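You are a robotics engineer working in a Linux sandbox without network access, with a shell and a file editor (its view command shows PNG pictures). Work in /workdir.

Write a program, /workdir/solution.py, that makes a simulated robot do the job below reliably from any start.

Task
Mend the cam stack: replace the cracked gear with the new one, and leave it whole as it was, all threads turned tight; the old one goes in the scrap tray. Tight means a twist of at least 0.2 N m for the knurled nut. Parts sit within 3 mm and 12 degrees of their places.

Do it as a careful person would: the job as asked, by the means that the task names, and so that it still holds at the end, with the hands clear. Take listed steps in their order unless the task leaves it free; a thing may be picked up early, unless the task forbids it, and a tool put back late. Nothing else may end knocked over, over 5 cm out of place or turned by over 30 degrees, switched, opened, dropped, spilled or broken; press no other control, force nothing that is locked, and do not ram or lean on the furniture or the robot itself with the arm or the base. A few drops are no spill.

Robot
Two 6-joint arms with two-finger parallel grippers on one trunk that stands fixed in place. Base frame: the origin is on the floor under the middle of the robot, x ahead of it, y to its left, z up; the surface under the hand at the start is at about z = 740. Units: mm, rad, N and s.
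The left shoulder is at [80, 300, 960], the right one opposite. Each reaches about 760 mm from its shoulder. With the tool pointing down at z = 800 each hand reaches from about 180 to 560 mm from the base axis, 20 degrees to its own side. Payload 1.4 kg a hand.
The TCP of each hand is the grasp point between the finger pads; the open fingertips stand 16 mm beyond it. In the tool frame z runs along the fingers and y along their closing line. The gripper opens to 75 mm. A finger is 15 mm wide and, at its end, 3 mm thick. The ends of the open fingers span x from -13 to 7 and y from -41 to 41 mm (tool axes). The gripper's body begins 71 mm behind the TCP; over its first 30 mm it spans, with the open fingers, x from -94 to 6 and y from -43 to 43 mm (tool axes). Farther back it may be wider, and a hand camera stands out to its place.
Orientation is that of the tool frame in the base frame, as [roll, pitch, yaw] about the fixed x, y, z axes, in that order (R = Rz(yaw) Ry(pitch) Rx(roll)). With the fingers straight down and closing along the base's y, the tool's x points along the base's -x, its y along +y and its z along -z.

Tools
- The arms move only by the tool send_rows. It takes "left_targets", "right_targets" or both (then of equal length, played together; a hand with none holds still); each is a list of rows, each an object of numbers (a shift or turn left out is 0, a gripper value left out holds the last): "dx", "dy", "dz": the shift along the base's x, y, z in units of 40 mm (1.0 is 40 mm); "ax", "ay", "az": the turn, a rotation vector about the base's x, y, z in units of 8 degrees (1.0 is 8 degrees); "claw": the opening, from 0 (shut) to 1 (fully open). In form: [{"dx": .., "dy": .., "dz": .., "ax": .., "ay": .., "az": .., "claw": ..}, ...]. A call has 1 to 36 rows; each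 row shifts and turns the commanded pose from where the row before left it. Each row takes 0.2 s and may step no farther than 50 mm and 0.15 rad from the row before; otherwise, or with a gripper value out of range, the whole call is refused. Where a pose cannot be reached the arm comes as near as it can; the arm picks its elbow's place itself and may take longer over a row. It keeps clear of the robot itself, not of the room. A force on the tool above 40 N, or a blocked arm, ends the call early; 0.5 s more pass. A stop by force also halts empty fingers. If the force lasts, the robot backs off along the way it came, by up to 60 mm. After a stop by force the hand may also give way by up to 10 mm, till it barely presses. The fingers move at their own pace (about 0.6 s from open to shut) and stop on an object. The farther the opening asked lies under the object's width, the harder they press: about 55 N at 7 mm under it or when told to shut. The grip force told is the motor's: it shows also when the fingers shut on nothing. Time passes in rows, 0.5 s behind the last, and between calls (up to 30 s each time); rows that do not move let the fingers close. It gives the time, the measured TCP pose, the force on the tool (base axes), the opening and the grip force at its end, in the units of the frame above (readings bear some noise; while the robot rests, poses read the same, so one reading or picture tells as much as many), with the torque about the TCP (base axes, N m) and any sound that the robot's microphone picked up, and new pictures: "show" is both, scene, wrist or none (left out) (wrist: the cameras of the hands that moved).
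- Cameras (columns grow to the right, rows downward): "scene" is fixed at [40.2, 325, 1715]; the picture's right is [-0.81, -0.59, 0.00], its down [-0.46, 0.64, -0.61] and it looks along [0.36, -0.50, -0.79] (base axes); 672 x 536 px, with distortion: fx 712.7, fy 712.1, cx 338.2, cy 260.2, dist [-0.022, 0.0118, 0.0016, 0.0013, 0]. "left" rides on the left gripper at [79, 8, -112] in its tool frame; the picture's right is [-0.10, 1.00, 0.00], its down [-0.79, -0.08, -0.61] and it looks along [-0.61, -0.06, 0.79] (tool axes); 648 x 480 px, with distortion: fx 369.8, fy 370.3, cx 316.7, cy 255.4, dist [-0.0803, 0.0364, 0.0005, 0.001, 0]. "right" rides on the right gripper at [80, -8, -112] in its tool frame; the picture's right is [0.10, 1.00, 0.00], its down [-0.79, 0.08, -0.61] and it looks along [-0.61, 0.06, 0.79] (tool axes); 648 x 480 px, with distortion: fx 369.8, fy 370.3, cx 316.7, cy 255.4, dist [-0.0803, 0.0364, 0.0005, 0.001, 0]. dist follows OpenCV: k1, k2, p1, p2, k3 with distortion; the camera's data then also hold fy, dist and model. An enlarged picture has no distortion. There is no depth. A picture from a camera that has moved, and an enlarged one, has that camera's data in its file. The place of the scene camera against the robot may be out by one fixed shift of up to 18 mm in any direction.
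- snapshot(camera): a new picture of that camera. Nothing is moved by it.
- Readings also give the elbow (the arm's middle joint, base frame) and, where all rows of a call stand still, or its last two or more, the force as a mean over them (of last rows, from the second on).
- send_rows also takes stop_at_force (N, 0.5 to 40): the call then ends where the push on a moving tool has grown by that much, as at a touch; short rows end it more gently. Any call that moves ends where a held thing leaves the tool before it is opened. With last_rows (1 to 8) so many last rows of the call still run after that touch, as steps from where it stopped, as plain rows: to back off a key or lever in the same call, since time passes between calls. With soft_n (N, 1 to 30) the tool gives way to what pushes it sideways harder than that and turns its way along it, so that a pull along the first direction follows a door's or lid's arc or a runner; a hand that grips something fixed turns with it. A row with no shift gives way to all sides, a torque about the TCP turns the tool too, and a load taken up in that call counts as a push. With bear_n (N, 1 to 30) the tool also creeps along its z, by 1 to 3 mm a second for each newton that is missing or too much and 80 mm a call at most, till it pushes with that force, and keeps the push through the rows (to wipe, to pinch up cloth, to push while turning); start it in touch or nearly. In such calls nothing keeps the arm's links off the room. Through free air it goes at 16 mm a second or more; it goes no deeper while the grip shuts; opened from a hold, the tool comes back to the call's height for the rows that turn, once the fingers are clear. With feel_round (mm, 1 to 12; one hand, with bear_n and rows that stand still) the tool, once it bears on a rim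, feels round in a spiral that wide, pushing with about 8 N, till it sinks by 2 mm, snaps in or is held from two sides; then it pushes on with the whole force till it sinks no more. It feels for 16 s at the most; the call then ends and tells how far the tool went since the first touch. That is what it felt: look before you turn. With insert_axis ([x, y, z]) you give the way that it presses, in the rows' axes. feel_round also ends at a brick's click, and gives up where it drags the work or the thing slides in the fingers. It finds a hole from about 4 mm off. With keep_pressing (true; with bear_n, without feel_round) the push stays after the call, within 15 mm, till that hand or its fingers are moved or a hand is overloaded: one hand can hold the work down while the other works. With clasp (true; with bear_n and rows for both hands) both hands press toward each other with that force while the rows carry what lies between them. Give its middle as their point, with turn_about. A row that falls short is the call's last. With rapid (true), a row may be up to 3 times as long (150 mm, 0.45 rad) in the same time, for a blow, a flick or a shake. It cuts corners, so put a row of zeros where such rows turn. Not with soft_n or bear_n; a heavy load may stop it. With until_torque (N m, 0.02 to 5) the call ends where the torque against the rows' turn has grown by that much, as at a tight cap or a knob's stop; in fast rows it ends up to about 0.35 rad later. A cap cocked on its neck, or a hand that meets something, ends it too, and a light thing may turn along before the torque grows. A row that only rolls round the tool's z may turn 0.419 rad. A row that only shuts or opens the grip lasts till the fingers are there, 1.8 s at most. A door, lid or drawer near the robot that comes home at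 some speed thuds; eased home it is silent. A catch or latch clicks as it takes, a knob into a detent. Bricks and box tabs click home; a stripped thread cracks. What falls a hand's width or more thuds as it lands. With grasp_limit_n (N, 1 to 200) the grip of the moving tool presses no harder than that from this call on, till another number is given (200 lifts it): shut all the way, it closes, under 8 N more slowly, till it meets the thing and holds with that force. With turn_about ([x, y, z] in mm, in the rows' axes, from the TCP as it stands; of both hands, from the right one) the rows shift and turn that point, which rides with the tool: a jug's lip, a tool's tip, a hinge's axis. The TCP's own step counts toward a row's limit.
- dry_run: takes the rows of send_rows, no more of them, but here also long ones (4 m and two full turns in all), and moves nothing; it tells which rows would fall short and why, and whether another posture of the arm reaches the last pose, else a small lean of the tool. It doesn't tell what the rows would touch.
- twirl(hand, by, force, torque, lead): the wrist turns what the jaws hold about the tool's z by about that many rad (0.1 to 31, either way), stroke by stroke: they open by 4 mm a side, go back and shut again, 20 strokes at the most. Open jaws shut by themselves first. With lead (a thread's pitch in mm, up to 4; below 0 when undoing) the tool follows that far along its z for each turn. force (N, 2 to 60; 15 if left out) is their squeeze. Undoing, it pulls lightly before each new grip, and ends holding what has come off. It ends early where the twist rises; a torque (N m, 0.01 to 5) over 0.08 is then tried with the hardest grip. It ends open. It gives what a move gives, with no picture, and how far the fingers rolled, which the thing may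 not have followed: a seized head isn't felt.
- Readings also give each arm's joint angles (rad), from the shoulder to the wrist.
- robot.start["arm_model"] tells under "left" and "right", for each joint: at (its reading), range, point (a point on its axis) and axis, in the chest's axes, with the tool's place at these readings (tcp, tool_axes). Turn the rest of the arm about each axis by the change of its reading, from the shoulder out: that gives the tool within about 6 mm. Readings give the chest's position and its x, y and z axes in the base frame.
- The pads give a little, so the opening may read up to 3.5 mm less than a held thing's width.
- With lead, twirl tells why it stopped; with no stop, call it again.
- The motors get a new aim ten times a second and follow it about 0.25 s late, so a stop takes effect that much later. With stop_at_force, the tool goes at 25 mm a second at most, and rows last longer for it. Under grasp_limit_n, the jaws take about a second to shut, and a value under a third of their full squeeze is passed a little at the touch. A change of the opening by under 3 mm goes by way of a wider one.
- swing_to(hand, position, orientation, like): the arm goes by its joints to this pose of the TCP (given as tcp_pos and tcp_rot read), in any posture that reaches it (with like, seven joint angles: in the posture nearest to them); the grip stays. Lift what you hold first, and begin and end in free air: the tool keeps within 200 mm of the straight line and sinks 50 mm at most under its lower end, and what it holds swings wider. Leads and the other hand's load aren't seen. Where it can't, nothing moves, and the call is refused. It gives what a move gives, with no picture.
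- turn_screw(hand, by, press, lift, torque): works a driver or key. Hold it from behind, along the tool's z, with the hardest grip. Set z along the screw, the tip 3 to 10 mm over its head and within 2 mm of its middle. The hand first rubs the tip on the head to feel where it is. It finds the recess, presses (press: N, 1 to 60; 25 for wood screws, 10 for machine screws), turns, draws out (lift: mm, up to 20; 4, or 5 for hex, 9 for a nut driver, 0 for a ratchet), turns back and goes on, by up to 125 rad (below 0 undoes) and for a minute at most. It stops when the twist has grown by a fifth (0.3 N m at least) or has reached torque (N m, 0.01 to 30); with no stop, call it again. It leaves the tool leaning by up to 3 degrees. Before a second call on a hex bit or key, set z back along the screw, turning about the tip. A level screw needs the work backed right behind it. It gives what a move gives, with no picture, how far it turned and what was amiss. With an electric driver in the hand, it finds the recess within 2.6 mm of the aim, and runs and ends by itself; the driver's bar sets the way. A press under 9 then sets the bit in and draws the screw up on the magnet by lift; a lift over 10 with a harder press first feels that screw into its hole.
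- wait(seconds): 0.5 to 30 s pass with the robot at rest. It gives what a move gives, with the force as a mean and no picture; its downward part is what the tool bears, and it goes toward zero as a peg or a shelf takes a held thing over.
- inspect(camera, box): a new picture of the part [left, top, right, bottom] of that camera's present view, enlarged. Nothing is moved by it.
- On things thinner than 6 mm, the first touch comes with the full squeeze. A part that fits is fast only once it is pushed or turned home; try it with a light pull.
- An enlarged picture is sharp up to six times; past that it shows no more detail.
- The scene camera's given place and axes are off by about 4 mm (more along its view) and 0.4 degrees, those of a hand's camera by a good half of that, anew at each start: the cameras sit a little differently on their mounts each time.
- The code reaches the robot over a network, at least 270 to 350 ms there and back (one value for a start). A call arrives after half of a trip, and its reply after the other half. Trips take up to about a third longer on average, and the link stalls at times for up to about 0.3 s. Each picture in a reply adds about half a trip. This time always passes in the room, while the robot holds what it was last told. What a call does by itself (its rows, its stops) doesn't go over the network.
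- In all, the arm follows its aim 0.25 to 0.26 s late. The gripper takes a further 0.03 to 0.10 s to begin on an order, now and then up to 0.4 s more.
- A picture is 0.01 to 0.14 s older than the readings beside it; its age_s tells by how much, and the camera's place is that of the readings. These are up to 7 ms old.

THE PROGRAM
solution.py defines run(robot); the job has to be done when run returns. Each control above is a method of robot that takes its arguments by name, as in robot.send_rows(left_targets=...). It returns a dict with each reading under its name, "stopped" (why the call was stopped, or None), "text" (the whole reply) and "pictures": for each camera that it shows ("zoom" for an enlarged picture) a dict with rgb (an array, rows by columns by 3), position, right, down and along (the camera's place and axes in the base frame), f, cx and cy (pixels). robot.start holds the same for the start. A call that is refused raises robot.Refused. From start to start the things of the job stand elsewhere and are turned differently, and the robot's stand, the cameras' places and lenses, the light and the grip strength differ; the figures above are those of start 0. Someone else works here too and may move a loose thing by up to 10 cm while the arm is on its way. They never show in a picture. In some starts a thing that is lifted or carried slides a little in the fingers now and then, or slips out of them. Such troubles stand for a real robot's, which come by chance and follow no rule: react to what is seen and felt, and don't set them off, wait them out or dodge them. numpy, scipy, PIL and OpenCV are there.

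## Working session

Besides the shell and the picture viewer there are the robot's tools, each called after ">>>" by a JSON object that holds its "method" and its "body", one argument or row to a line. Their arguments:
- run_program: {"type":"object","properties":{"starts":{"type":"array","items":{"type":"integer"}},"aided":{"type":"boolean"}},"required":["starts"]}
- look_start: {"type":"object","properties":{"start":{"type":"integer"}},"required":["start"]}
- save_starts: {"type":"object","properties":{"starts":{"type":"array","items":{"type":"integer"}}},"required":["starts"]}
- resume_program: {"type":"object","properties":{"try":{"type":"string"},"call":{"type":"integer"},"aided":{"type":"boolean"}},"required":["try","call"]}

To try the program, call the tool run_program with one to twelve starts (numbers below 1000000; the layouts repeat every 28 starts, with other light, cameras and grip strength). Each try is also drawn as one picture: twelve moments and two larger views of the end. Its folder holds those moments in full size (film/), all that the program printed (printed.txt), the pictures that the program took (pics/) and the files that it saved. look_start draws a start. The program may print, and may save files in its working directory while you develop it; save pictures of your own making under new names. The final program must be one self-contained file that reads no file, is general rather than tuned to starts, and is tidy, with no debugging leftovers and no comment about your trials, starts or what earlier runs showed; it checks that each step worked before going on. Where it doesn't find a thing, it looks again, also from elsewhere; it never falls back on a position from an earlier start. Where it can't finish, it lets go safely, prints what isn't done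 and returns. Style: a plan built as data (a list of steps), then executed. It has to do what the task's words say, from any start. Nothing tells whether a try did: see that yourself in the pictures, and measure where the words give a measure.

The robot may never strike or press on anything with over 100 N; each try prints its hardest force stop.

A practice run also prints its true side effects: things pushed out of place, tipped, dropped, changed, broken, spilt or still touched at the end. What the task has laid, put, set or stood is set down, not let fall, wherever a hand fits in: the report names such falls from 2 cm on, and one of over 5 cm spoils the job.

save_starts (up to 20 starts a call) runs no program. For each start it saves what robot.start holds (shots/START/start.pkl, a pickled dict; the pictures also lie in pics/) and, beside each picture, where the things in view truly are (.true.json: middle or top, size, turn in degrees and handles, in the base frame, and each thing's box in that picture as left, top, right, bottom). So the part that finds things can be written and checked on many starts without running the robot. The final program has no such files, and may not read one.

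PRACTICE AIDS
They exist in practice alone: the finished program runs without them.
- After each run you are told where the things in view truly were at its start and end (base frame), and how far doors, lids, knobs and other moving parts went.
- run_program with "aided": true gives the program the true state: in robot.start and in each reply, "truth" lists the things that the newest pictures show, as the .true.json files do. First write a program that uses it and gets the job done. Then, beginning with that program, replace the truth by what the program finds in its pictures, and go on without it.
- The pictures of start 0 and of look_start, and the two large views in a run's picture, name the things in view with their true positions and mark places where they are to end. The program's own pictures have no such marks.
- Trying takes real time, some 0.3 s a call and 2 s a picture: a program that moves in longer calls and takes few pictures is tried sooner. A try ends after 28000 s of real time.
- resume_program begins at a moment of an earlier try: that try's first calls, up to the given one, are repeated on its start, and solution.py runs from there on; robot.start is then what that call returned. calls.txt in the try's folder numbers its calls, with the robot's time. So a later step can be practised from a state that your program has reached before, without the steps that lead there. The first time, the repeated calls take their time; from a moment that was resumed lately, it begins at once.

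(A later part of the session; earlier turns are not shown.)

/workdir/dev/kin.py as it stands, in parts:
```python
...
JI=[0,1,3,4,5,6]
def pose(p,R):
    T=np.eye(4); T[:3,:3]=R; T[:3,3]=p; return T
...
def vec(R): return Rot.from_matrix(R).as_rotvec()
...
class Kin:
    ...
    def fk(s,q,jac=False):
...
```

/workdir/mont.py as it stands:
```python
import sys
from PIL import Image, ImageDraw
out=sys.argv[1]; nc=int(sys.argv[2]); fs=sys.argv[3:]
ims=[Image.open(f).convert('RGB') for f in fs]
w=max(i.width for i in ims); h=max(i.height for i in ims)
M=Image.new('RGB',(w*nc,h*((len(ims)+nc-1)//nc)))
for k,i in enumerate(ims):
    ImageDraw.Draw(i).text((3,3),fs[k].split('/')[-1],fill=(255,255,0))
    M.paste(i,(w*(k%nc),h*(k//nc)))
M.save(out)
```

```bash
cd /workdir; head -33 runs/004_start2/printed.txt | cut -c1-330; echo; head -68 runs/004_start10/printed.txt | grep -v ^pose| cut -c1-260 | sed 's/None \[\]//' | head -40
```

```text
pose -100 0 930 0 0 ik 0.00016706386495938245
1  t 2.5 cmd [364. -80. 930.] err [-3.  -0.8  0.2] [-0.21 -0.11  0.09] F [-1.8 -0.7 -0.3] M [-0.01  0.01  0.02] gap 75.3 None []
pose -70 0 900 0 0 ik 0.0020115167910216857
3  t 4.8 cmd [394. -80. 900.] err [-3.5 -1.5  0.1] [-0.32 -0.    0.09] F [-0.7 -0.6 -1.8] M [-0.02  0.   -0.04] gap 75.3 None []
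pose -40 0 900 0 0 ik 0.000336082116590487
5  t 7.0 cmd [424. -80. 900.] err [-1.3  0.1  1.3] [-0.09 -0.46  0.09] F [-2.   0.2 -0.5] M [ 0.    0.   -0.03] gap 75.3 None []
pose -40 0 900 -30 0 ik 0.004556384810547631
7  t 9.8 cmd [424. -80. 900.] err [-1.   0.2 -2.1] [-0.37  0.34  0.4 ] F [1.5 1.8 0.4] M [0.   0.01 0.  ] gap 75.3 None []
pose 0 0 905 -45 0 ik 0.002017708635367403
9  t 12.3 cmd [464. -80. 905.] err [-0.8  0.   0.3] [-0.1  -0.23  0.33] F [-2.1 -1.5 -0.5] M [ 0.03 -0.03  0.  ] gap 75.3 None []
pose 0 0 905 -80 0 ik 0.00020184095647030308
11  t 15.3 cmd [464. -80. 905.] err [-1.3  0.4 -1.9] [-0.24  0.34  0.32] F [ 0.6  0.8 -0.2] M [-0.01  0.01  0.  ] gap 75.3 None []
pose 0 0 915 100 0 ik 0.0008643939181338927
13  t 19.1 cmd [464. -80. 915.] err [-1.7 -2.1 -5.4] [   0.6    -0.24 -107.08] F [-2.4 -1.3 -0.9] M [ 0.04  0.02 -0.01] gap 75.3 None ['right hand out of reach, approached as far as the arm can: row 12 (row 12: joint 4 at its end (1 is at the shoulder); short by 2.0 mm and 0.122 rad)']
pose -50 -50 900 60 0 ik 9.002092031516518e-05
15  t 22.2 cmd [ 414. -130.  900.] err [-0.6  1.7 -7.6] [  -0.08   -0.21 -106.1 ] F [ 1.8 -0.2 -0.2] M [-0.04 -0.02 -0.03] gap 75.3 None []
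pose -80 -60 860 20 0 ik 0.0028900918932958444
17  t 25.2 cmd [ 384. -140.  860.] err [-2.  -0.4 -7.7] [  -0.49   -0.08 -106.26] F [1.7 0.3 0.3] M [-0.01 -0.01 -0.04] gap 75.3 None []
pose -90 0 830 0 0 ik 9.258744525251963e-05
19  t 27.1 cmd [374. -80. 830.] err [  6.2 -39.1  15. ] [  0.51  -0.45 -93.71] F [ 0.4 -0.5  0.1] M [ 0.    0.02 -0.01] gap 75.3 None ['right hand out of reach, approached as far as the arm can: row 2 (row 2: joint 6 at its end (1 is at the shoulder); short by 21.0 mm and 0.105 rad)']
pose -90 0 830 0 15 ik 0.00044954487744467786
21  t 28.9 cmd [374. -80. 830.] err [  4.8 -41.1  10. ] [ 15.89   8.03 -92.47] F [ 1.1  0.3 -0.5] M [0.01 0.02 0.03] gap 75.3 None ['right hand out of reach, approached as far as the arm can: row 2 (row 2: joint 6 at its end (1 is at the shoulder); short by 2.0 mm and 0.087 rad)']
pose -90 0 850 0 -15 ik 0.000642193019652631
23  t 31.7 cmd [374. -80. 850.] err [  4.3 -41.   12.6] [-32.02   6.92 -87.86] F [-2.8  0.  -0.2] M [-0.02 -0.01 -0.03] gap 75.3 None []
pose -60 80 860 -50 0 ik 0.0007498929186702471
25  t 33.6 cmd [404.   0. 860.] err [ -20.9 -114.5    1. ] [ -8.75  22.81 -48.74] F [ 1.8  0.1 -1.1] M [-0.01 -0.01  0.04] gap 75.3 None ['right hand out of reach, approached as far as the arm can: row 2 (row 2: joint 6 at its end (1 is at the shoulder); short by 12.0 mm and 0.122 rad)']
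pose -60 80 920 -50 10 ik 0.004777228919542719
27  t 35.2 cmd [404.   0. 920.] err [ -20.3 -115.   -49.6] [  1.02  24.42 -50.46] F [ 1.3  0.  -0.5] M [ 0.05 -0.03  0.  ] gap 75.3 None ['right hand out of reach, approached as far as the arm can: row 1 (row 1: joint 6 at its end (1 is at the shoulder); short by 10.0 mm and 0.035 rad)']
pose -40 0 910 -30 0 ik 0.004703234713895307
29  t 37.2 cmd [424. -80. 910.] err [-29.4 -76.7 -42.8] [-13.13  23.59 -56.58] F [-6.4 -1.   0. ] M [ 0.04 -0.03 -0.05] gap 75.3 None ['right hand out of reach, approached as far as the arm can: row 3 (row 3: joint 4 at its end (1 is at the shoulder); short by 17.0 mm and 0.087 rad)']
pose 0 0 905 -45 0 ik 0.002017708635367403
31  t 39.1 cmd [464. -80. 905.] err [-51.4 -77.8 -40.6] [ -8.21  25.23 -48.85] F [-2.9 -0.5 -0.1] M [-0.01  0.    0.  ] gap 75.3 None ['right hand out of reach, approached as far as the arm can: row 2 (row 2: joint 4 at its end (1 is at the shoulder); short by 8.0 mm and 0.035 rad)']
34  t 41.6 cmd [465. -80. 905.] err [-52.3 -77.8 -40.5] [ -8.17  25.12 -48.86] F [-1.8 -1.2 -0.2] M [-0.01  0.    0.02] gap 75.3 None []

1  t 2.6 cmd [ 364. -130.  930.] err [-2.4 -0.7  1.5] [ 0.49  0.11 -0.03] F [-2.5 -1.5 -0.1] M [0.   0.03 0.03] gap 75.2 
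3  t 5.1 cmd [ 394. -130.  900.] err [-4.4  1.2  0.9] [ 0.49  0.11 -0.03] F [-2.2 -1.2  0. ] M [-0.01  0.01 -0.04] gap 75.2 
5  t 7.6 cmd [ 424. -130.  900.] err [-0.9  2.7  0.5] [ 0.38 -0.4  -0.09] F [-2.6 -0.3 -0.5] M [ 0.02 -0.04  0.01] gap 75.2 
7  t 10.6 cmd [ 424. -130.  900.] err [ 0.4  0.6 -2. ] [-0.03  0.48  0.63] F [1.3 0.8 0.3] M [0.02 0.   0.01] gap 75.2 
9  t 13.4 cmd [ 464. -130.  905.] err [-1.4  0.4  1.9] [ 0.07 -0.63  0.28] F [-2.4 -0.5 -1. ] M [ 0.02 -0.03  0.01] gap 75.2 
11  t 16.7 cmd [ 464. -130.  905.] err [-0.3  0.3 -2.8] [-0.07  0.37  0.32] F [1.7 0.2 0. ] M [ 0.   -0.01 -0.02] gap 75.2 
13  t 24.1 cmd [ 464. -130.  915.] err [ 0.2 -1.6 -2. ] [-0.31  0.45 -0.33] F [2.2 1.1 0.3] M [-0.02  0.06 -0.06] gap 75.2 
15  t 27.4 cmd [ 414. -180.  900.] err [ 1.5  0.6 -0.5] [-0.36  0.64  0.42] F [1.2 1.7 0.2] M [-0.02  0.01  0.02] gap 75.2 
17  t 30.7 cmd [ 384. -190.  860.] err [ 0.  -0.1 -0.2] [-0.18  0.42  0.32] F [0.4 0.7 0.5] M [-0.01  0.02  0.04] gap 75.2 
19  t 33.4 cmd [ 374. -130.  830.] err [-0.2 -1.3  1.7] [-0.03  0.11  0.09] F [0.1 0.2 0.1] M [0.03 0.01 0.05] gap 75.2 
21  t 36.1 cmd [ 374. -130.  830.] err [-0.4 -0.6 -0.9] [0.02 0.5  0.21] F [ 1.2  0.4 -0.1] M [0.   0.03 0.02] gap 75.2 
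23  t 39.2 cmd [ 374. -130.  850.] err [-0.6  0.   0.9] [-0.09 -0.5   0.06] F [-3.2  0.1 -0.4] M [ 0.   -0.05 -0.01] gap 75.2 
25  t 42.9 cmd [404. -50. 860.] err [-0.2 -2.  -3.1] [-0.15  0.89  0.29] F [ 1.4  0.7 -0.5] M [ 0.02 -0.02  0.01] gap 75.2 
27  t 45.6 cmd [404. -50. 920.] err [ 0.8 -0.9 -4.1] [0.06 0.69 0.32] F [-0.2  0.3 -1.8] M [0.03 0.02 0.  ] gap 75.2 
29  t 48.5 cmd [ 424. -130.  910.] err [0.7 1.  1.3] [-0.02 -0.45 -0.11] F [-1.4  0.6 -0.4] M [-0.03 -0.03 -0.01] gap 75.2 
31  t 51.4 cmd [ 464. -130.  905.] err [-0.6  1.3  1. ] [-0.02 -0.31  0.5 ] F [-1.9 -0.4 -1.1] M [ 0.02 -0.07  0.  ] gap 75.2 
34  t 54.2 cmd [ 465. -130.  905.] err [-0.3  1.1  1.9] [-0.02 -0.31  0.5 ] F [-0.8 -0.5 -0.7] M [ 0.04 -0.02 -0.01] gap 75.2 
35  t 55.8 cmd [ 466. -130.  905.] err [-0.4  1.   1.1] [-0.1  -0.23  0.39] F [-2.1  0.  -0.2] M [0.01 0.   0.  ] gap 75.2 
36  t 57.3 cmd [ 467. -130.  905.] err [0.5 1.  1.8] [-0.02 -0.31  0.39] F [ 1.   0.2 -0.3] M [ 0.   -0.02 -0.03] gap 75.2 
37  t 58.9 cmd [ 468. -130.  905.] err [-0.2  1.   1. ] [-0.02 -0.15  0.39] F [-2.5 -0.5  0. ] M [ 0.02  0.01 -0.01] gap 75.2 
38  t 60.4 cmd [ 467. -130.  905.] err [0.9 0.9 1.1] [-0.02 -0.15  0.28] F [-0.9 -1.4 -0.5] M [ 0.02 -0.02 -0.01] gap 75.2 
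39  t 62.0 cmd [ 466. -130.  905.] err [ 0.1  0.5 -1.3] [-0.15  0.15  0.39] F [1.2 0.6 0.5] M [ 0.01 -0.01  0.  ] gap 75.2 
40  t 63.5 cmd [ 465. -130.  905.] err [-0.4  0.5 -2.2] [-0.23  0.47  0.39] F [ 1.5 -0.2  0.8] M [-0.02  0.03 -0.02] gap 75.2 
41  t 65.0 cmd [ 464. -130.  905.] err [-0.7  0.2 -2.3] [-0.23  0.47  0.39] F [ 1.2  0.2 -0.5] M [0.   0.01 0.03] gap 75.2 
42  t 66.5 cmd [ 463. -130.  905.] err [ 0.3  0.2 -2.3] [-0.23  0.47  0.39] F [1.9 1.  0.1] M [-0.01  0.    0.02] gap 75.2 
43  t 68.0 cmd [ 462. -130.  905.] err [-0.4 -0.4 -2.9] [-0.31  0.55  0.28] F [0.9 0.8 0.7] M [0.02 0.04 0.01] gap 75.2 
44  t 69.6 cmd [ 463. -130.  905.] err [-0.6 -0.3 -1.8] [-0.23  0.47  0.28] F [-1.3 -0.3 -0.3] M [ 0.02  0.   -0.01] gap 75.2 
45  t 71.1 cmd [ 464. -130.  905.] err [ 0.   0.2 -0.1] [-0.06  0.06  0.28] F [-1.1 -0.7 -0.2] M [ 0.05 -0.01  0.06] gap 75.2 
46  t 72.7 cmd [ 464. -129.  905.] err [ 0.6 -0.3  0.8] [-0.06 -0.1   0.28] F [-1.4 -0.6 -0.3] M [ 0.01  0.   -0.01] gap 75.2 
47  t 74.3 cmd [ 464. -128.  905.] err [ 0.6 -0.8  1. ] [-0.06 -0.1   0.28] F [-1.6  0.  -0.8] M [ 0.   -0.03 -0.03] gap 75.2 
48  t 75.8 cmd [ 464. -127.  905.] err [ 0.6 -0.8  1. ] [-0.02 -0.15  0.22] F [-1.2 -0.7 -0.7] M [0.01 0.01 0.  ] gap 75.2 
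49  t 77.3 cmd [ 464. -126.  905.] err [ 1.4 -1.5  1.4] [-0.02 -0.15  0.22] F [-0.9 -1.  -0.4] M [-0.02  0.01  0.  ] gap 75.2 
50  t 78.9 cmd [ 464. -127.  905.] err [ 1.4 -0.4  1.4] [-0.02 -0.15  0.22] F [-1.  -0.4  0.8] M [ 0.06  0.03 -0.01] gap 75.2 
51  t 80.3 cmd [ 464. -128.  905.] err [1.6 0.  1.4] [-0.02 -0.15  0.1 ] F [-0.1  0.2 -0.3] M [ 0.02 -0.01  0.01] gap 75.2 
52  t 81.9 cmd [ 464. -129.  905.] err [1.9 0.6 1.4] [-0.1  -0.23  0.1 ] F [-0.5  0.4  1.1] M [0.01 0.01 0.03] gap 75.2 
53  t 83.4 cmd [ 464. -130.  905.] err [1.2 0.5 0.4] [-0.06  0.06  0.1 ] F [ 1.  0. -1.] M [0.03 0.03 0.01] gap 75.2 
54  t 84.9 cmd [ 464. -131.  905.] err [1.1 1.  0.1] [-0.15  0.15  0.1 ] F [ 1.8  0.6 -0.3] M [ 0.01  0.01 -0.01] gap 75.2 
55  t 86.4 cmd [ 464. -132.  905.] err [1.2 1.1 0.1] [-0.15  0.15  0.1 ] F [-0.4  0.1  0. ] M [-0.03  0.03 -0.02] gap 75.2 
56  t 87.9 cmd [ 464. -131.  905.] err [1.  0.5 0.1] [-0.15  0.15  0.1 ] F [-0.6 -0.4  0.7] M [-0.01  0.03 -0.01] gap 75.2 
57  t 89.4 cmd [ 464. -130.  905.] err [ 0.8 -0.3  0. ] [-0.15  0.15  0.22] F [0.4 0.9 0.6] M [ 0.02 -0.04 -0.02] gap 75.2 
```

```bash
cd /workdir/runs/004_start10; python3 ../../mont.py ../../tmp/m.png 3 i0003_right.png i0009_right.png i0011_right.png i0013_right.png i0019_right.png i0023_right.png i0004_zoom.png i0012_zoom.png i0014_zoom.png
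```

```text
(no output)
```

View /workdir/tmp/m.png

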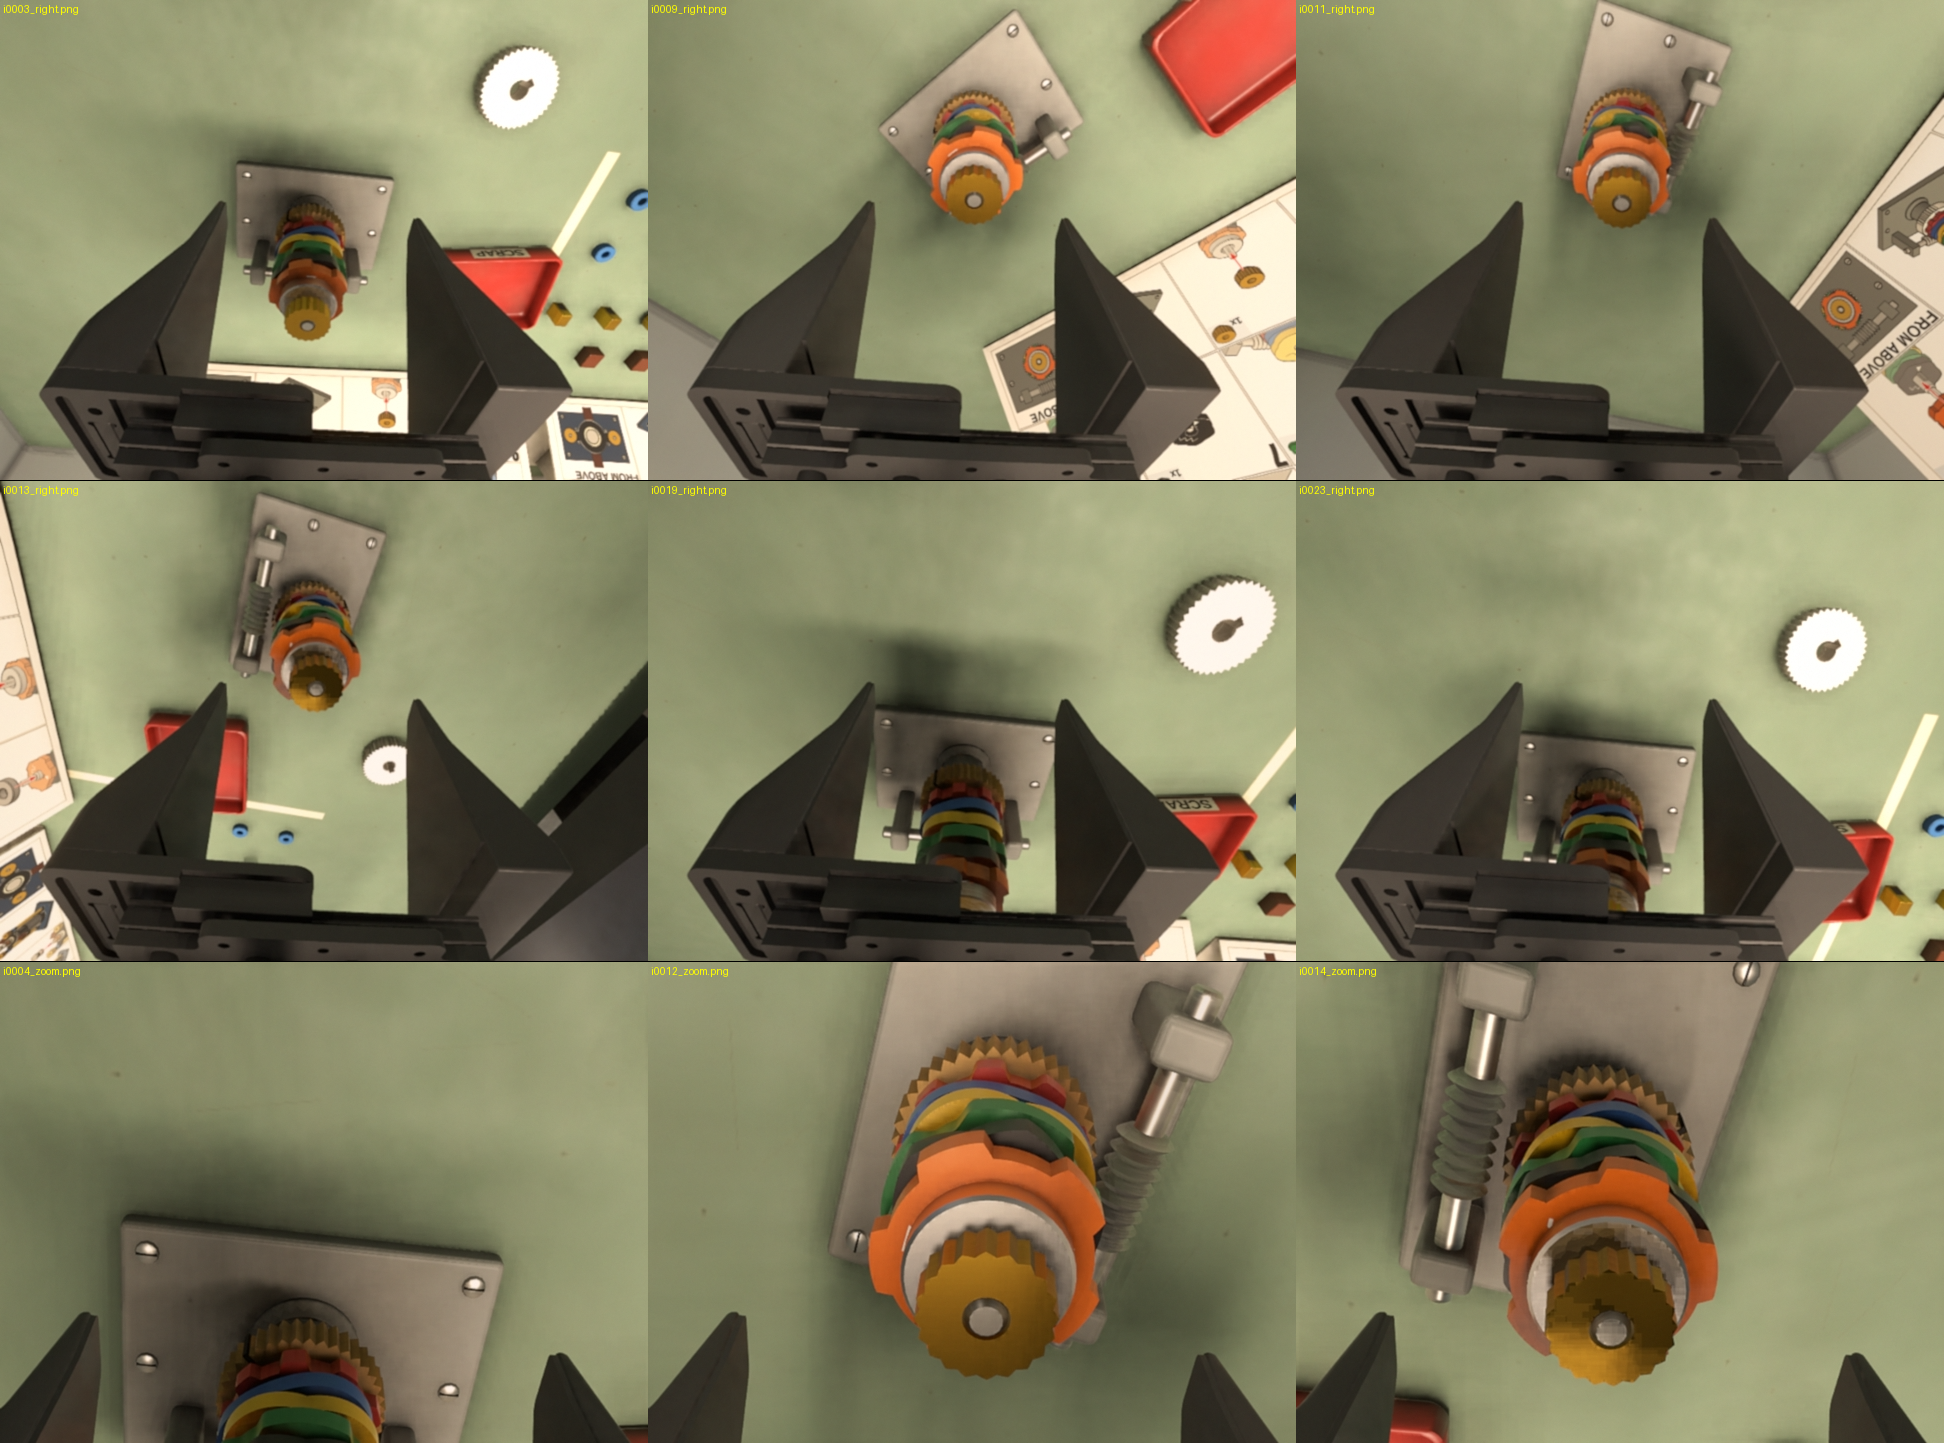

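```bash
cd /workdir; cat > t.py <<'E'
import numpy as np
p=dict(position=np.array([361.6,808.4,1161.6]),right=np.array([-0.9913,-0.1313,0]),down=np.array([-0.0346,0.2611,-0.9647]),along=np.array([0.1266,-0.9563,-0.2634]),f=2390.9,cx=229.3,cy=0.7)
def ray(u,v): return p['along']+p['right']*(u-p['cx'])/p['f']+p['down']*(v-p['cy'])/p['f']
n=np.array([464,-80,872.]); d=ray(307,124); 
d2=ray(308,408)
for t in np.arange(900,960,5):
    pos=n-d*t
    s=(748-pos[2])/d2[2]; print(t,pos-p['position'],pos+s*d2)
t=(n-p['position'])@p['along']; pos=n-d*t
def at(u,v,z): r=ray(u,v); return np.round(pos+r*(z-pos[2])/r[2]-[464,-80,0],1)
print([at(*a) for a in [(156,478,748),(388,489,748),(406,357,748),(156,492,740),(387,504,740),(260,464,749),(365,470,749),(384,359,749),(182,444,748),(226,448,748),(258,408,748),(358,408,748)]])
E
python3 t.py; cd runs/004_start10;  python3 ../../mont.py ../../tmp/m.png 3 i0002_zoom.png i0006_zoom.png i0008_zoom.png i0016_zoom.png i0026_zoom.png i0033_zoom.png
```

```text
900 [ 19.05984566 -36.00824585  -7.76491154] [464.22491438 -96.83275294 748.        ]
905 [ 18.59684481 -31.2727361   -6.19916105] [464.08431553 -95.45079427 748.        ]
910 [ 18.13384395 -26.53722636  -4.63341056] [463.94371668 -94.06883561 748.        ]
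915 [ 17.67084309 -21.80171661  -3.06766007] [463.80311783 -92.68687694 748.        ]
920 [ 17.20784224 -17.06620687  -1.50190957] [463.66251898 -91.30491828 748.        ]
925 [ 16.74484138 -12.33069712   0.06384092] [463.52192013 -89.92295961 748.        ]
930 [16.28184052 -7.59518738  1.62959141] [463.38132128 -88.54100095 748.        ]
935 [15.81883966 -2.85967763  3.1953419 ] [463.24072244 -87.15904228 748.        ]
940 [15.35583881  1.87583211  4.76109239] [463.10012359 -85.77708362 748.        ]
945 [14.89283795  6.61134186  6.32684288] [462.95952474 -84.39512495 748.        ]
950 [14.42983709 11.3468516   7.89259337] [462.81892589 -83.01316629 748.        ]
955 [13.96683623 16.08236135  9.45834387] [462.67832704 -81.63120762 748.        ]
[array([ 50.6,  64. , 748. ]), array([-38.2,  61.5, 748. ]), array([-37.5, -62.6, 748. ]), array([ 51.4,  59.9, 740. ]), array([-37.7,  58.1, 740. ]), array([ 12.3,  49. , 749. ]), array([-28.4,  48.7, 749. ]), array([-28.4, -57. , 749. ]), array([ 45.2,  33.6, 748. ]), array([ 27.5,  34.8, 748. ]), array([ 19.4,  -3.4, 748. ]), array([-21.1,  -8.8, 748. ])]
```

View /workdir/tmp/m.png

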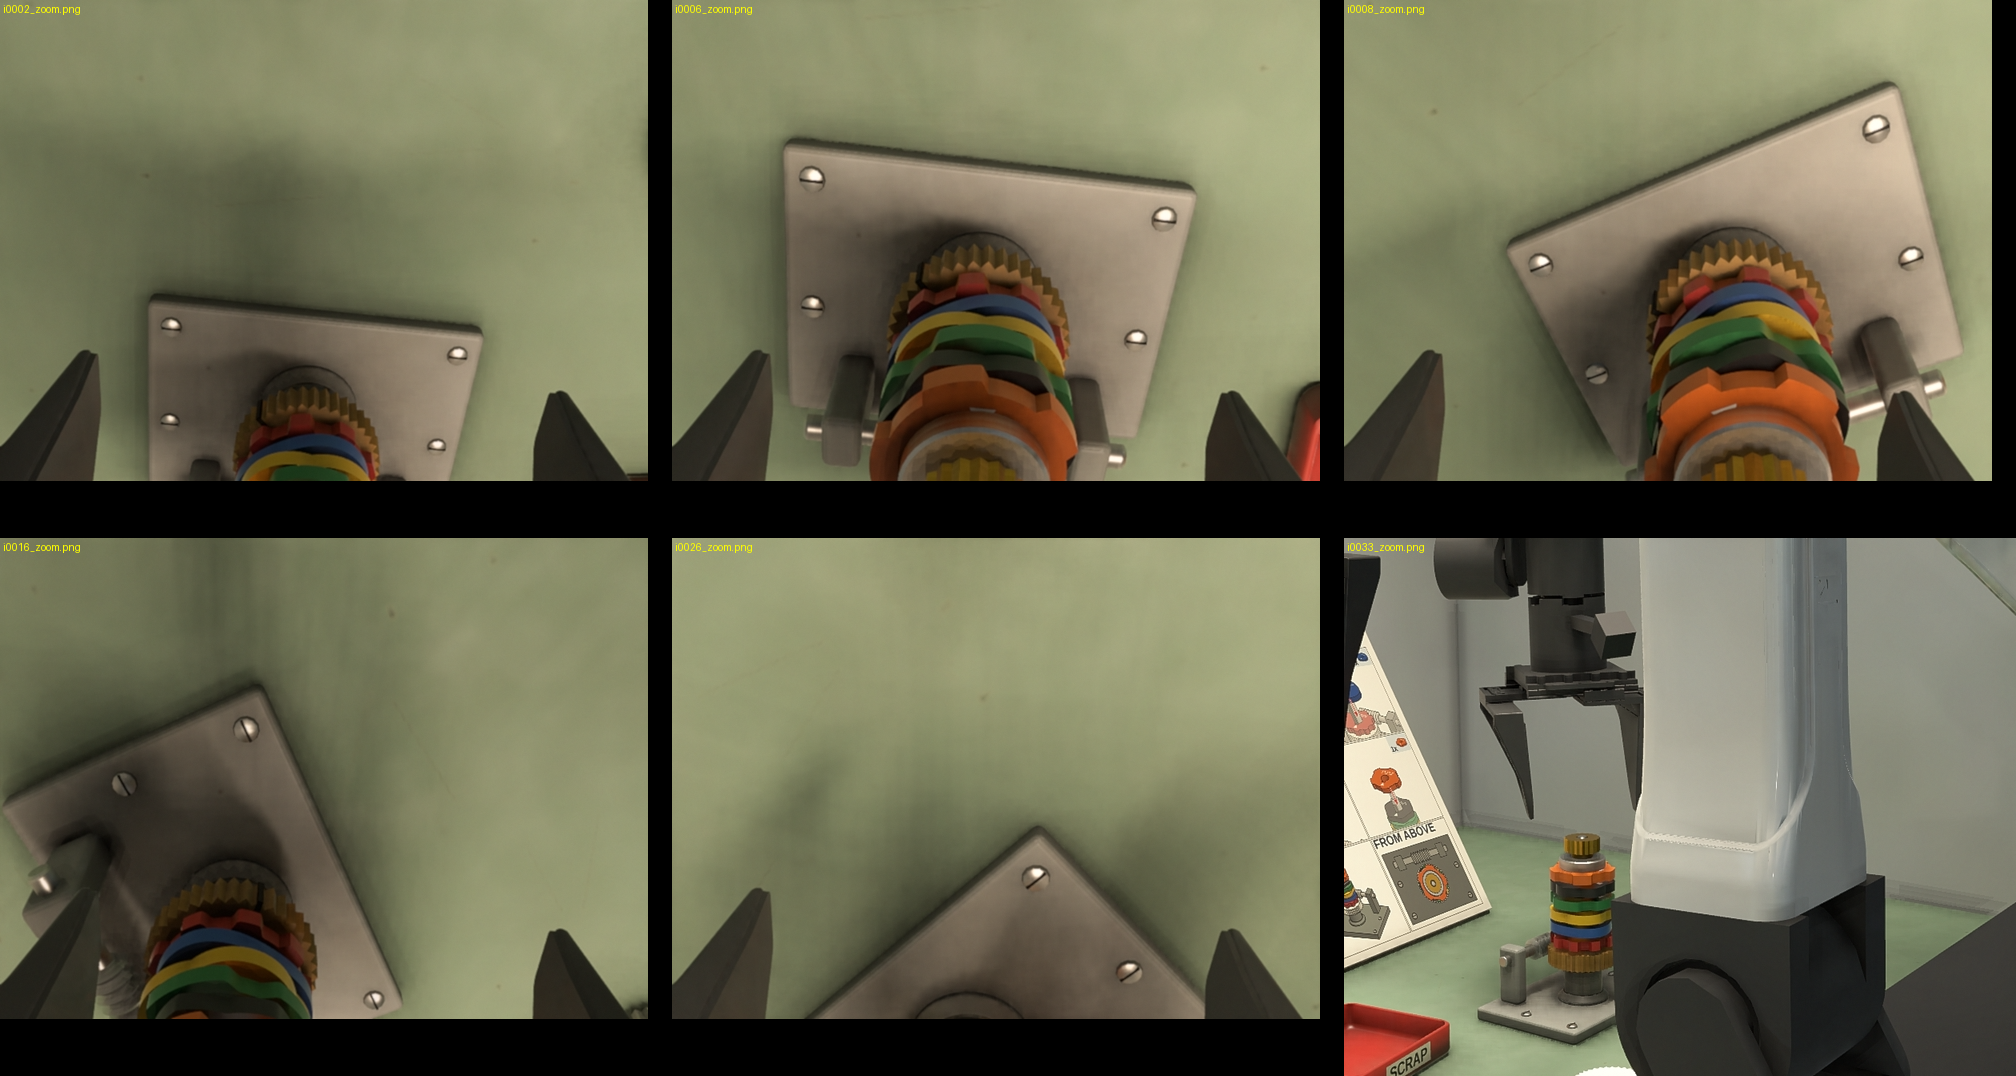

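```bash
cd /workdir; cat > dev/vis.py <<'E'
import cv2, pickle
from kin import *
from scipy.ndimage import map_coordinates
np.set_printoptions(precision=2,suppress=True,linewidth=200)
inv=np.linalg.inv
class Pic:
    def __init__(s,p):
        s.rgb=p['rgb']; s.h,s.w=s.rgb.shape[:2]
        s.K=np.array([[p['f'],0,p['cx']],[0,p.get('fy',p['f']),p['cy']],[0,0,1.]]); s.f=p['f']
        s.d=np.array(p.get('dist',[0]*5),float)
        s.T=pose(p['position'],Rot.from_matrix(np.array([p['right'],p['down'],p['along']]).T).as_matrix())
    def px(s,P):
        x=P[...,0]/P[...,2]; y=P[...,1]/P[...,2]; r=x*x+y*y; k1,k2,p1,p2,k3=s.d
        g=1+r*(k1+r*(k2+r*k3))
        return np.stack([s.K[0,0]*(x*g+2*p1*x*y+p2*(r+2*x*x))+s.K[0,2], s.K[1,1]*(y*g+p1*(r+2*y*y)+2*p2*x*y)+s.K[1,2]],-1)
    def ray(s,uv):
        n=cv2.undistortPoints(np.array(uv,float).reshape(-1,1,2),s.K,s.d).reshape(-1,2)
        return np.c_[n,np.ones(len(n))]
def ap(T,P): return np.asarray(P,float)@T[:3,:3].T+T[:3,3]
def load(run):
    L=pickle.load(open(f'runs/{run}/log.pkl','rb'))
    last={}
    for i,e in enumerate(L):
        last={**last,**{k:v for k,v in e['r'].items() if k.startswith(('left_','right_'))}}; e['st']=last; e['i']=i; e['run']=run
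    return L
def pic(e,cam=None):
    cam=cam or list(e['r']['pictures'])[0]
    p=dict(e['r']['pictures'][cam]); p['rgb']=cv2.imread(f"runs/{e['run']}/i{e['i']:04d}_{cam}.png")[:,:,::-1].copy()
    return Pic(p)
def toolT(r,h='right'): return pose(r[h+'_tcp_pos'],Rot.from_euler('xyz',r[h+'_tcp_rot']).as_matrix())
E
cat > t.py <<'E'
import sys; sys.path.insert(0,'dev')
from vis import *
for s in range(0,28,2):
    d=pickle.load(open(f'shots/{s}/start.pkl','rb'))
    p=Pic(d['pictures']['right']); M=inv(toolT(d))@p.T
    print(s,M[:3,3],np.degrees(Rot.from_matrix(M[:3,:3]).as_euler('xyz')),p.K[[0,1,0,1],[0,1,2,2]],p.d*100,p.w,p.h,d['right_finger_gap'],d['left_finger_gap'])
L=load('004_start10')
K=Kin(L[0]['r'],'right')
for e in L[1:33:2]:
    T=toolT(e['r']); F=K.fk(np.array(e['r']['right_joint angles'])[JI]); D=inv(T)@F
    M=inv(T)@pic(e).T
    print(D[:3,3],np.degrees(vec(D[:3,:3])),M[:3,3],np.degrees(Rot.from_matrix(M[:3,:3]).as_euler('xyz')))
print(pic(L[2]).K,pic(L[1]).K)
E
python3 t.py
```

```text
0 [  79.16   -7.73 -112.06] [-37.61  -0.04  84.38] [369.8 370.3 316.7 255.4] [-8.03  3.64  0.05  0.1   0.  ] 648 480 74.8 74.7
2 [  80.09   -7.89 -111.83] [-37.68  -0.04  84.45] [369.8 370.3 316.7 255.4] [-8.03  3.64  0.05  0.1   0.  ] 648 480 75.3 74.9
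4 [  79.47   -8.09 -112.01] [-37.78   0.1   84.36] [369.8 370.3 316.7 255.4] [-8.03  3.64  0.05  0.1   0.  ] 648 480 75.1 74.8
6 [  79.99   -8.28 -111.94] [-37.83   0.15  84.43] [369.8 370.3 316.7 255.4] [-8.03  3.64  0.05  0.1   0.  ] 648 480 74.9 75.3
8 [  79.48   -7.01 -111.74] [-37.75  -0.07  84.33] [369.8 370.3 316.7 255.4] [-8.03  3.64  0.05  0.1   0.  ] 648 480 74.9 74.9
10 [  79.14   -7.7  -111.65] [-37.77   0.01  84.38] [369.8 370.3 316.7 255.4] [-8.03  3.64  0.05  0.1   0.  ] 648 480 75.2 75.0
12 [  79.11   -8.19 -111.71] [-37.76   0.02  84.47] [369.8 370.3 316.7 255.4] [-8.03  3.64  0.05  0.1   0.  ] 648 480 75.2 75.2
14 [  79.43   -7.79 -112.15] [-37.61   0.16  84.45] [369.8 370.3 316.7 255.4] [-8.03  3.64  0.05  0.1   0.  ] 648 480 74.8 75.1
16 [  80.07   -7.94 -112.01] [-37.69   0.    84.47] [369.8 370.3 316.7 255.4] [-8.03  3.64  0.05  0.1   0.  ] 648 480 74.9 75.1
18 [  79.7    -7.47 -112.01] [-37.69   0.08  84.48] [369.8 370.3 316.7 255.4] [-8.03  3.64  0.05  0.1   0.  ] 648 480 75.4 75.2
20 [  79.83   -7.27 -111.69] [-37.71   0.01  84.4 ] [369.8 370.3 316.7 255.4] [-8.03  3.64  0.05  0.1   0.  ] 648 480 75.0 75.1
22 [  79.59   -7.92 -111.65] [-37.66  -0.1   84.28] [369.8 370.3 316.7 255.4] [-8.03  3.64  0.05  0.1   0.  ] 648 480 75.3 74.9
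24 [  79.38   -8.07 -111.82] [-37.72  -0.03  84.48] [369.8 370.3 316.7 255.4] [-8.03  3.64  0.05  0.1   0.  ] 648 480 75.1 74.7
26 [  79.76   -7.53 -111.89] [-37.65   0.02  84.41] [369.8 370.3 316.7 255.4] [-8.03  3.64  0.05  0.1   0.  ] 648 480 75.4 74.8
[0.12 0.11 0.33] [-0.    0.02 -0.04] [  79.62   -7.49 -111.71] [-37.78   0.02  84.37]
[-0.28  0.21 -0.58] [-0.08 -0.15  0.08] [  79.82   -7.39 -111.91] [-37.79  -0.02  84.39]
[0.15 0.14 0.19] [ 0.01  0.08 -0.04] [  79.31   -7.19 -112.11] [-37.75   0.03  84.37]
[-0.06 -0.22 -0.02] [ 0.03 -0.01  0.08] [  79.61   -7.46 -111.81] [-37.75  -0.01  84.45]
[-0.27  0.   -0.05] [0.01 0.01 0.08] [  79.52   -7.63 -111.93] [-37.72   0.08  84.41]
[-0.53 -0.17  0.67] [ 0.15 -0.07  0.14] [  79.79   -7.44 -111.75] [-37.77  -0.02  84.43]
[0.29 0.44 0.53] [-0.12 -0.01 -0.03] [  79.34   -7.81 -111.75] [-37.81  -0.08  84.39]
[-0.28 -0.01  0.06] [ 0.05  0.01 -0.09] [  79.25   -7.67 -111.59] [-37.8   -0.    84.38]
[-0.32 -0.39 -0.19] [ 0.09 -0.04  0.03] [  79.3    -7.59 -111.97] [-37.74  -0.    84.36]
[-0.22 -0.22 -0.33] [-0.02 -0.1  -0.03] [  79.84   -7.54 -111.94] [-37.79   0.05  84.34]
[-0.11  0.13 -0.11] [-0.01 -0.07  0.06] [  79.48   -7.38 -111.76] [-37.79  -0.02  84.42]
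[-0.2   0.43 -0.28] [-0.09 -0.13 -0.  ] [  79.46   -7.65 -111.96] [-37.78   0.07  84.46]
[ 0.1   0.   -0.18] [0.01 0.09 0.03] [  79.71   -7.73 -112.07] [-37.69   0.04  84.4 ]
[-0.25 -0.25  0.32] [ 0.13 -0.    0.01] [  79.51   -7.34 -112.12] [-37.7   -0.01  84.37]
[0.33 0.08 0.1 ] [ 0.03  0.02 -0.04] [  79.79   -7.37 -111.79] [-37.77  -0.01  84.4 ]
[-0.61  0.11  0.25] [-0.02 -0.03  0.02] [  79.46   -7.59 -111.85] [-37.71   0.04  84.34]
[[887.1   0.  316.3]
 [  0.  887.1 482. ]
 [  0.    0.    1. ]] [[369.8   0.  316.7]
 [  0.  370.3 255.4]
 [  0.    0.    1. ]]
```

```bash
cd /workdir; cat > t.py <<'E'
import sys; sys.path.insert(0,'dev')
from vis import *
out=[]
for run,i,box in [('004_start10',8,(400,60,640,300)),('004_start2',8,(400,60,640,300)),('004_start5',8,(400,60,640,300))]:
    L=load(run); p=pic(L[i]); im=p.rgb[box[1]:box[3],box[0]:box[2]].astype(float)
    lg=np.log(im+5); g=lg[...,1]-(lg[...,0]+lg[...,2])/2
    g2=lg[...,1]-lg[...,0]
    a=np.hstack([im,np.repeat(np.clip(128+g*600,0,255)[...,None],3,2),np.repeat(np.clip(128+g2*600,0,255)[...,None],3,2)])
    out.append(cv2.resize(a,None,fx=2,fy=2,interpolation=cv2.INTER_CUBIC))
cv2.imwrite('tmp/m.png',np.vstack(out)[:,:,::-1])
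E
python3 t.py
```

```text
[ WARN:0@0.340] global loadsave.cpp:1063 imwrite_ Unsupported depth image for selected encoder is fallbacked to CV_8U.
```

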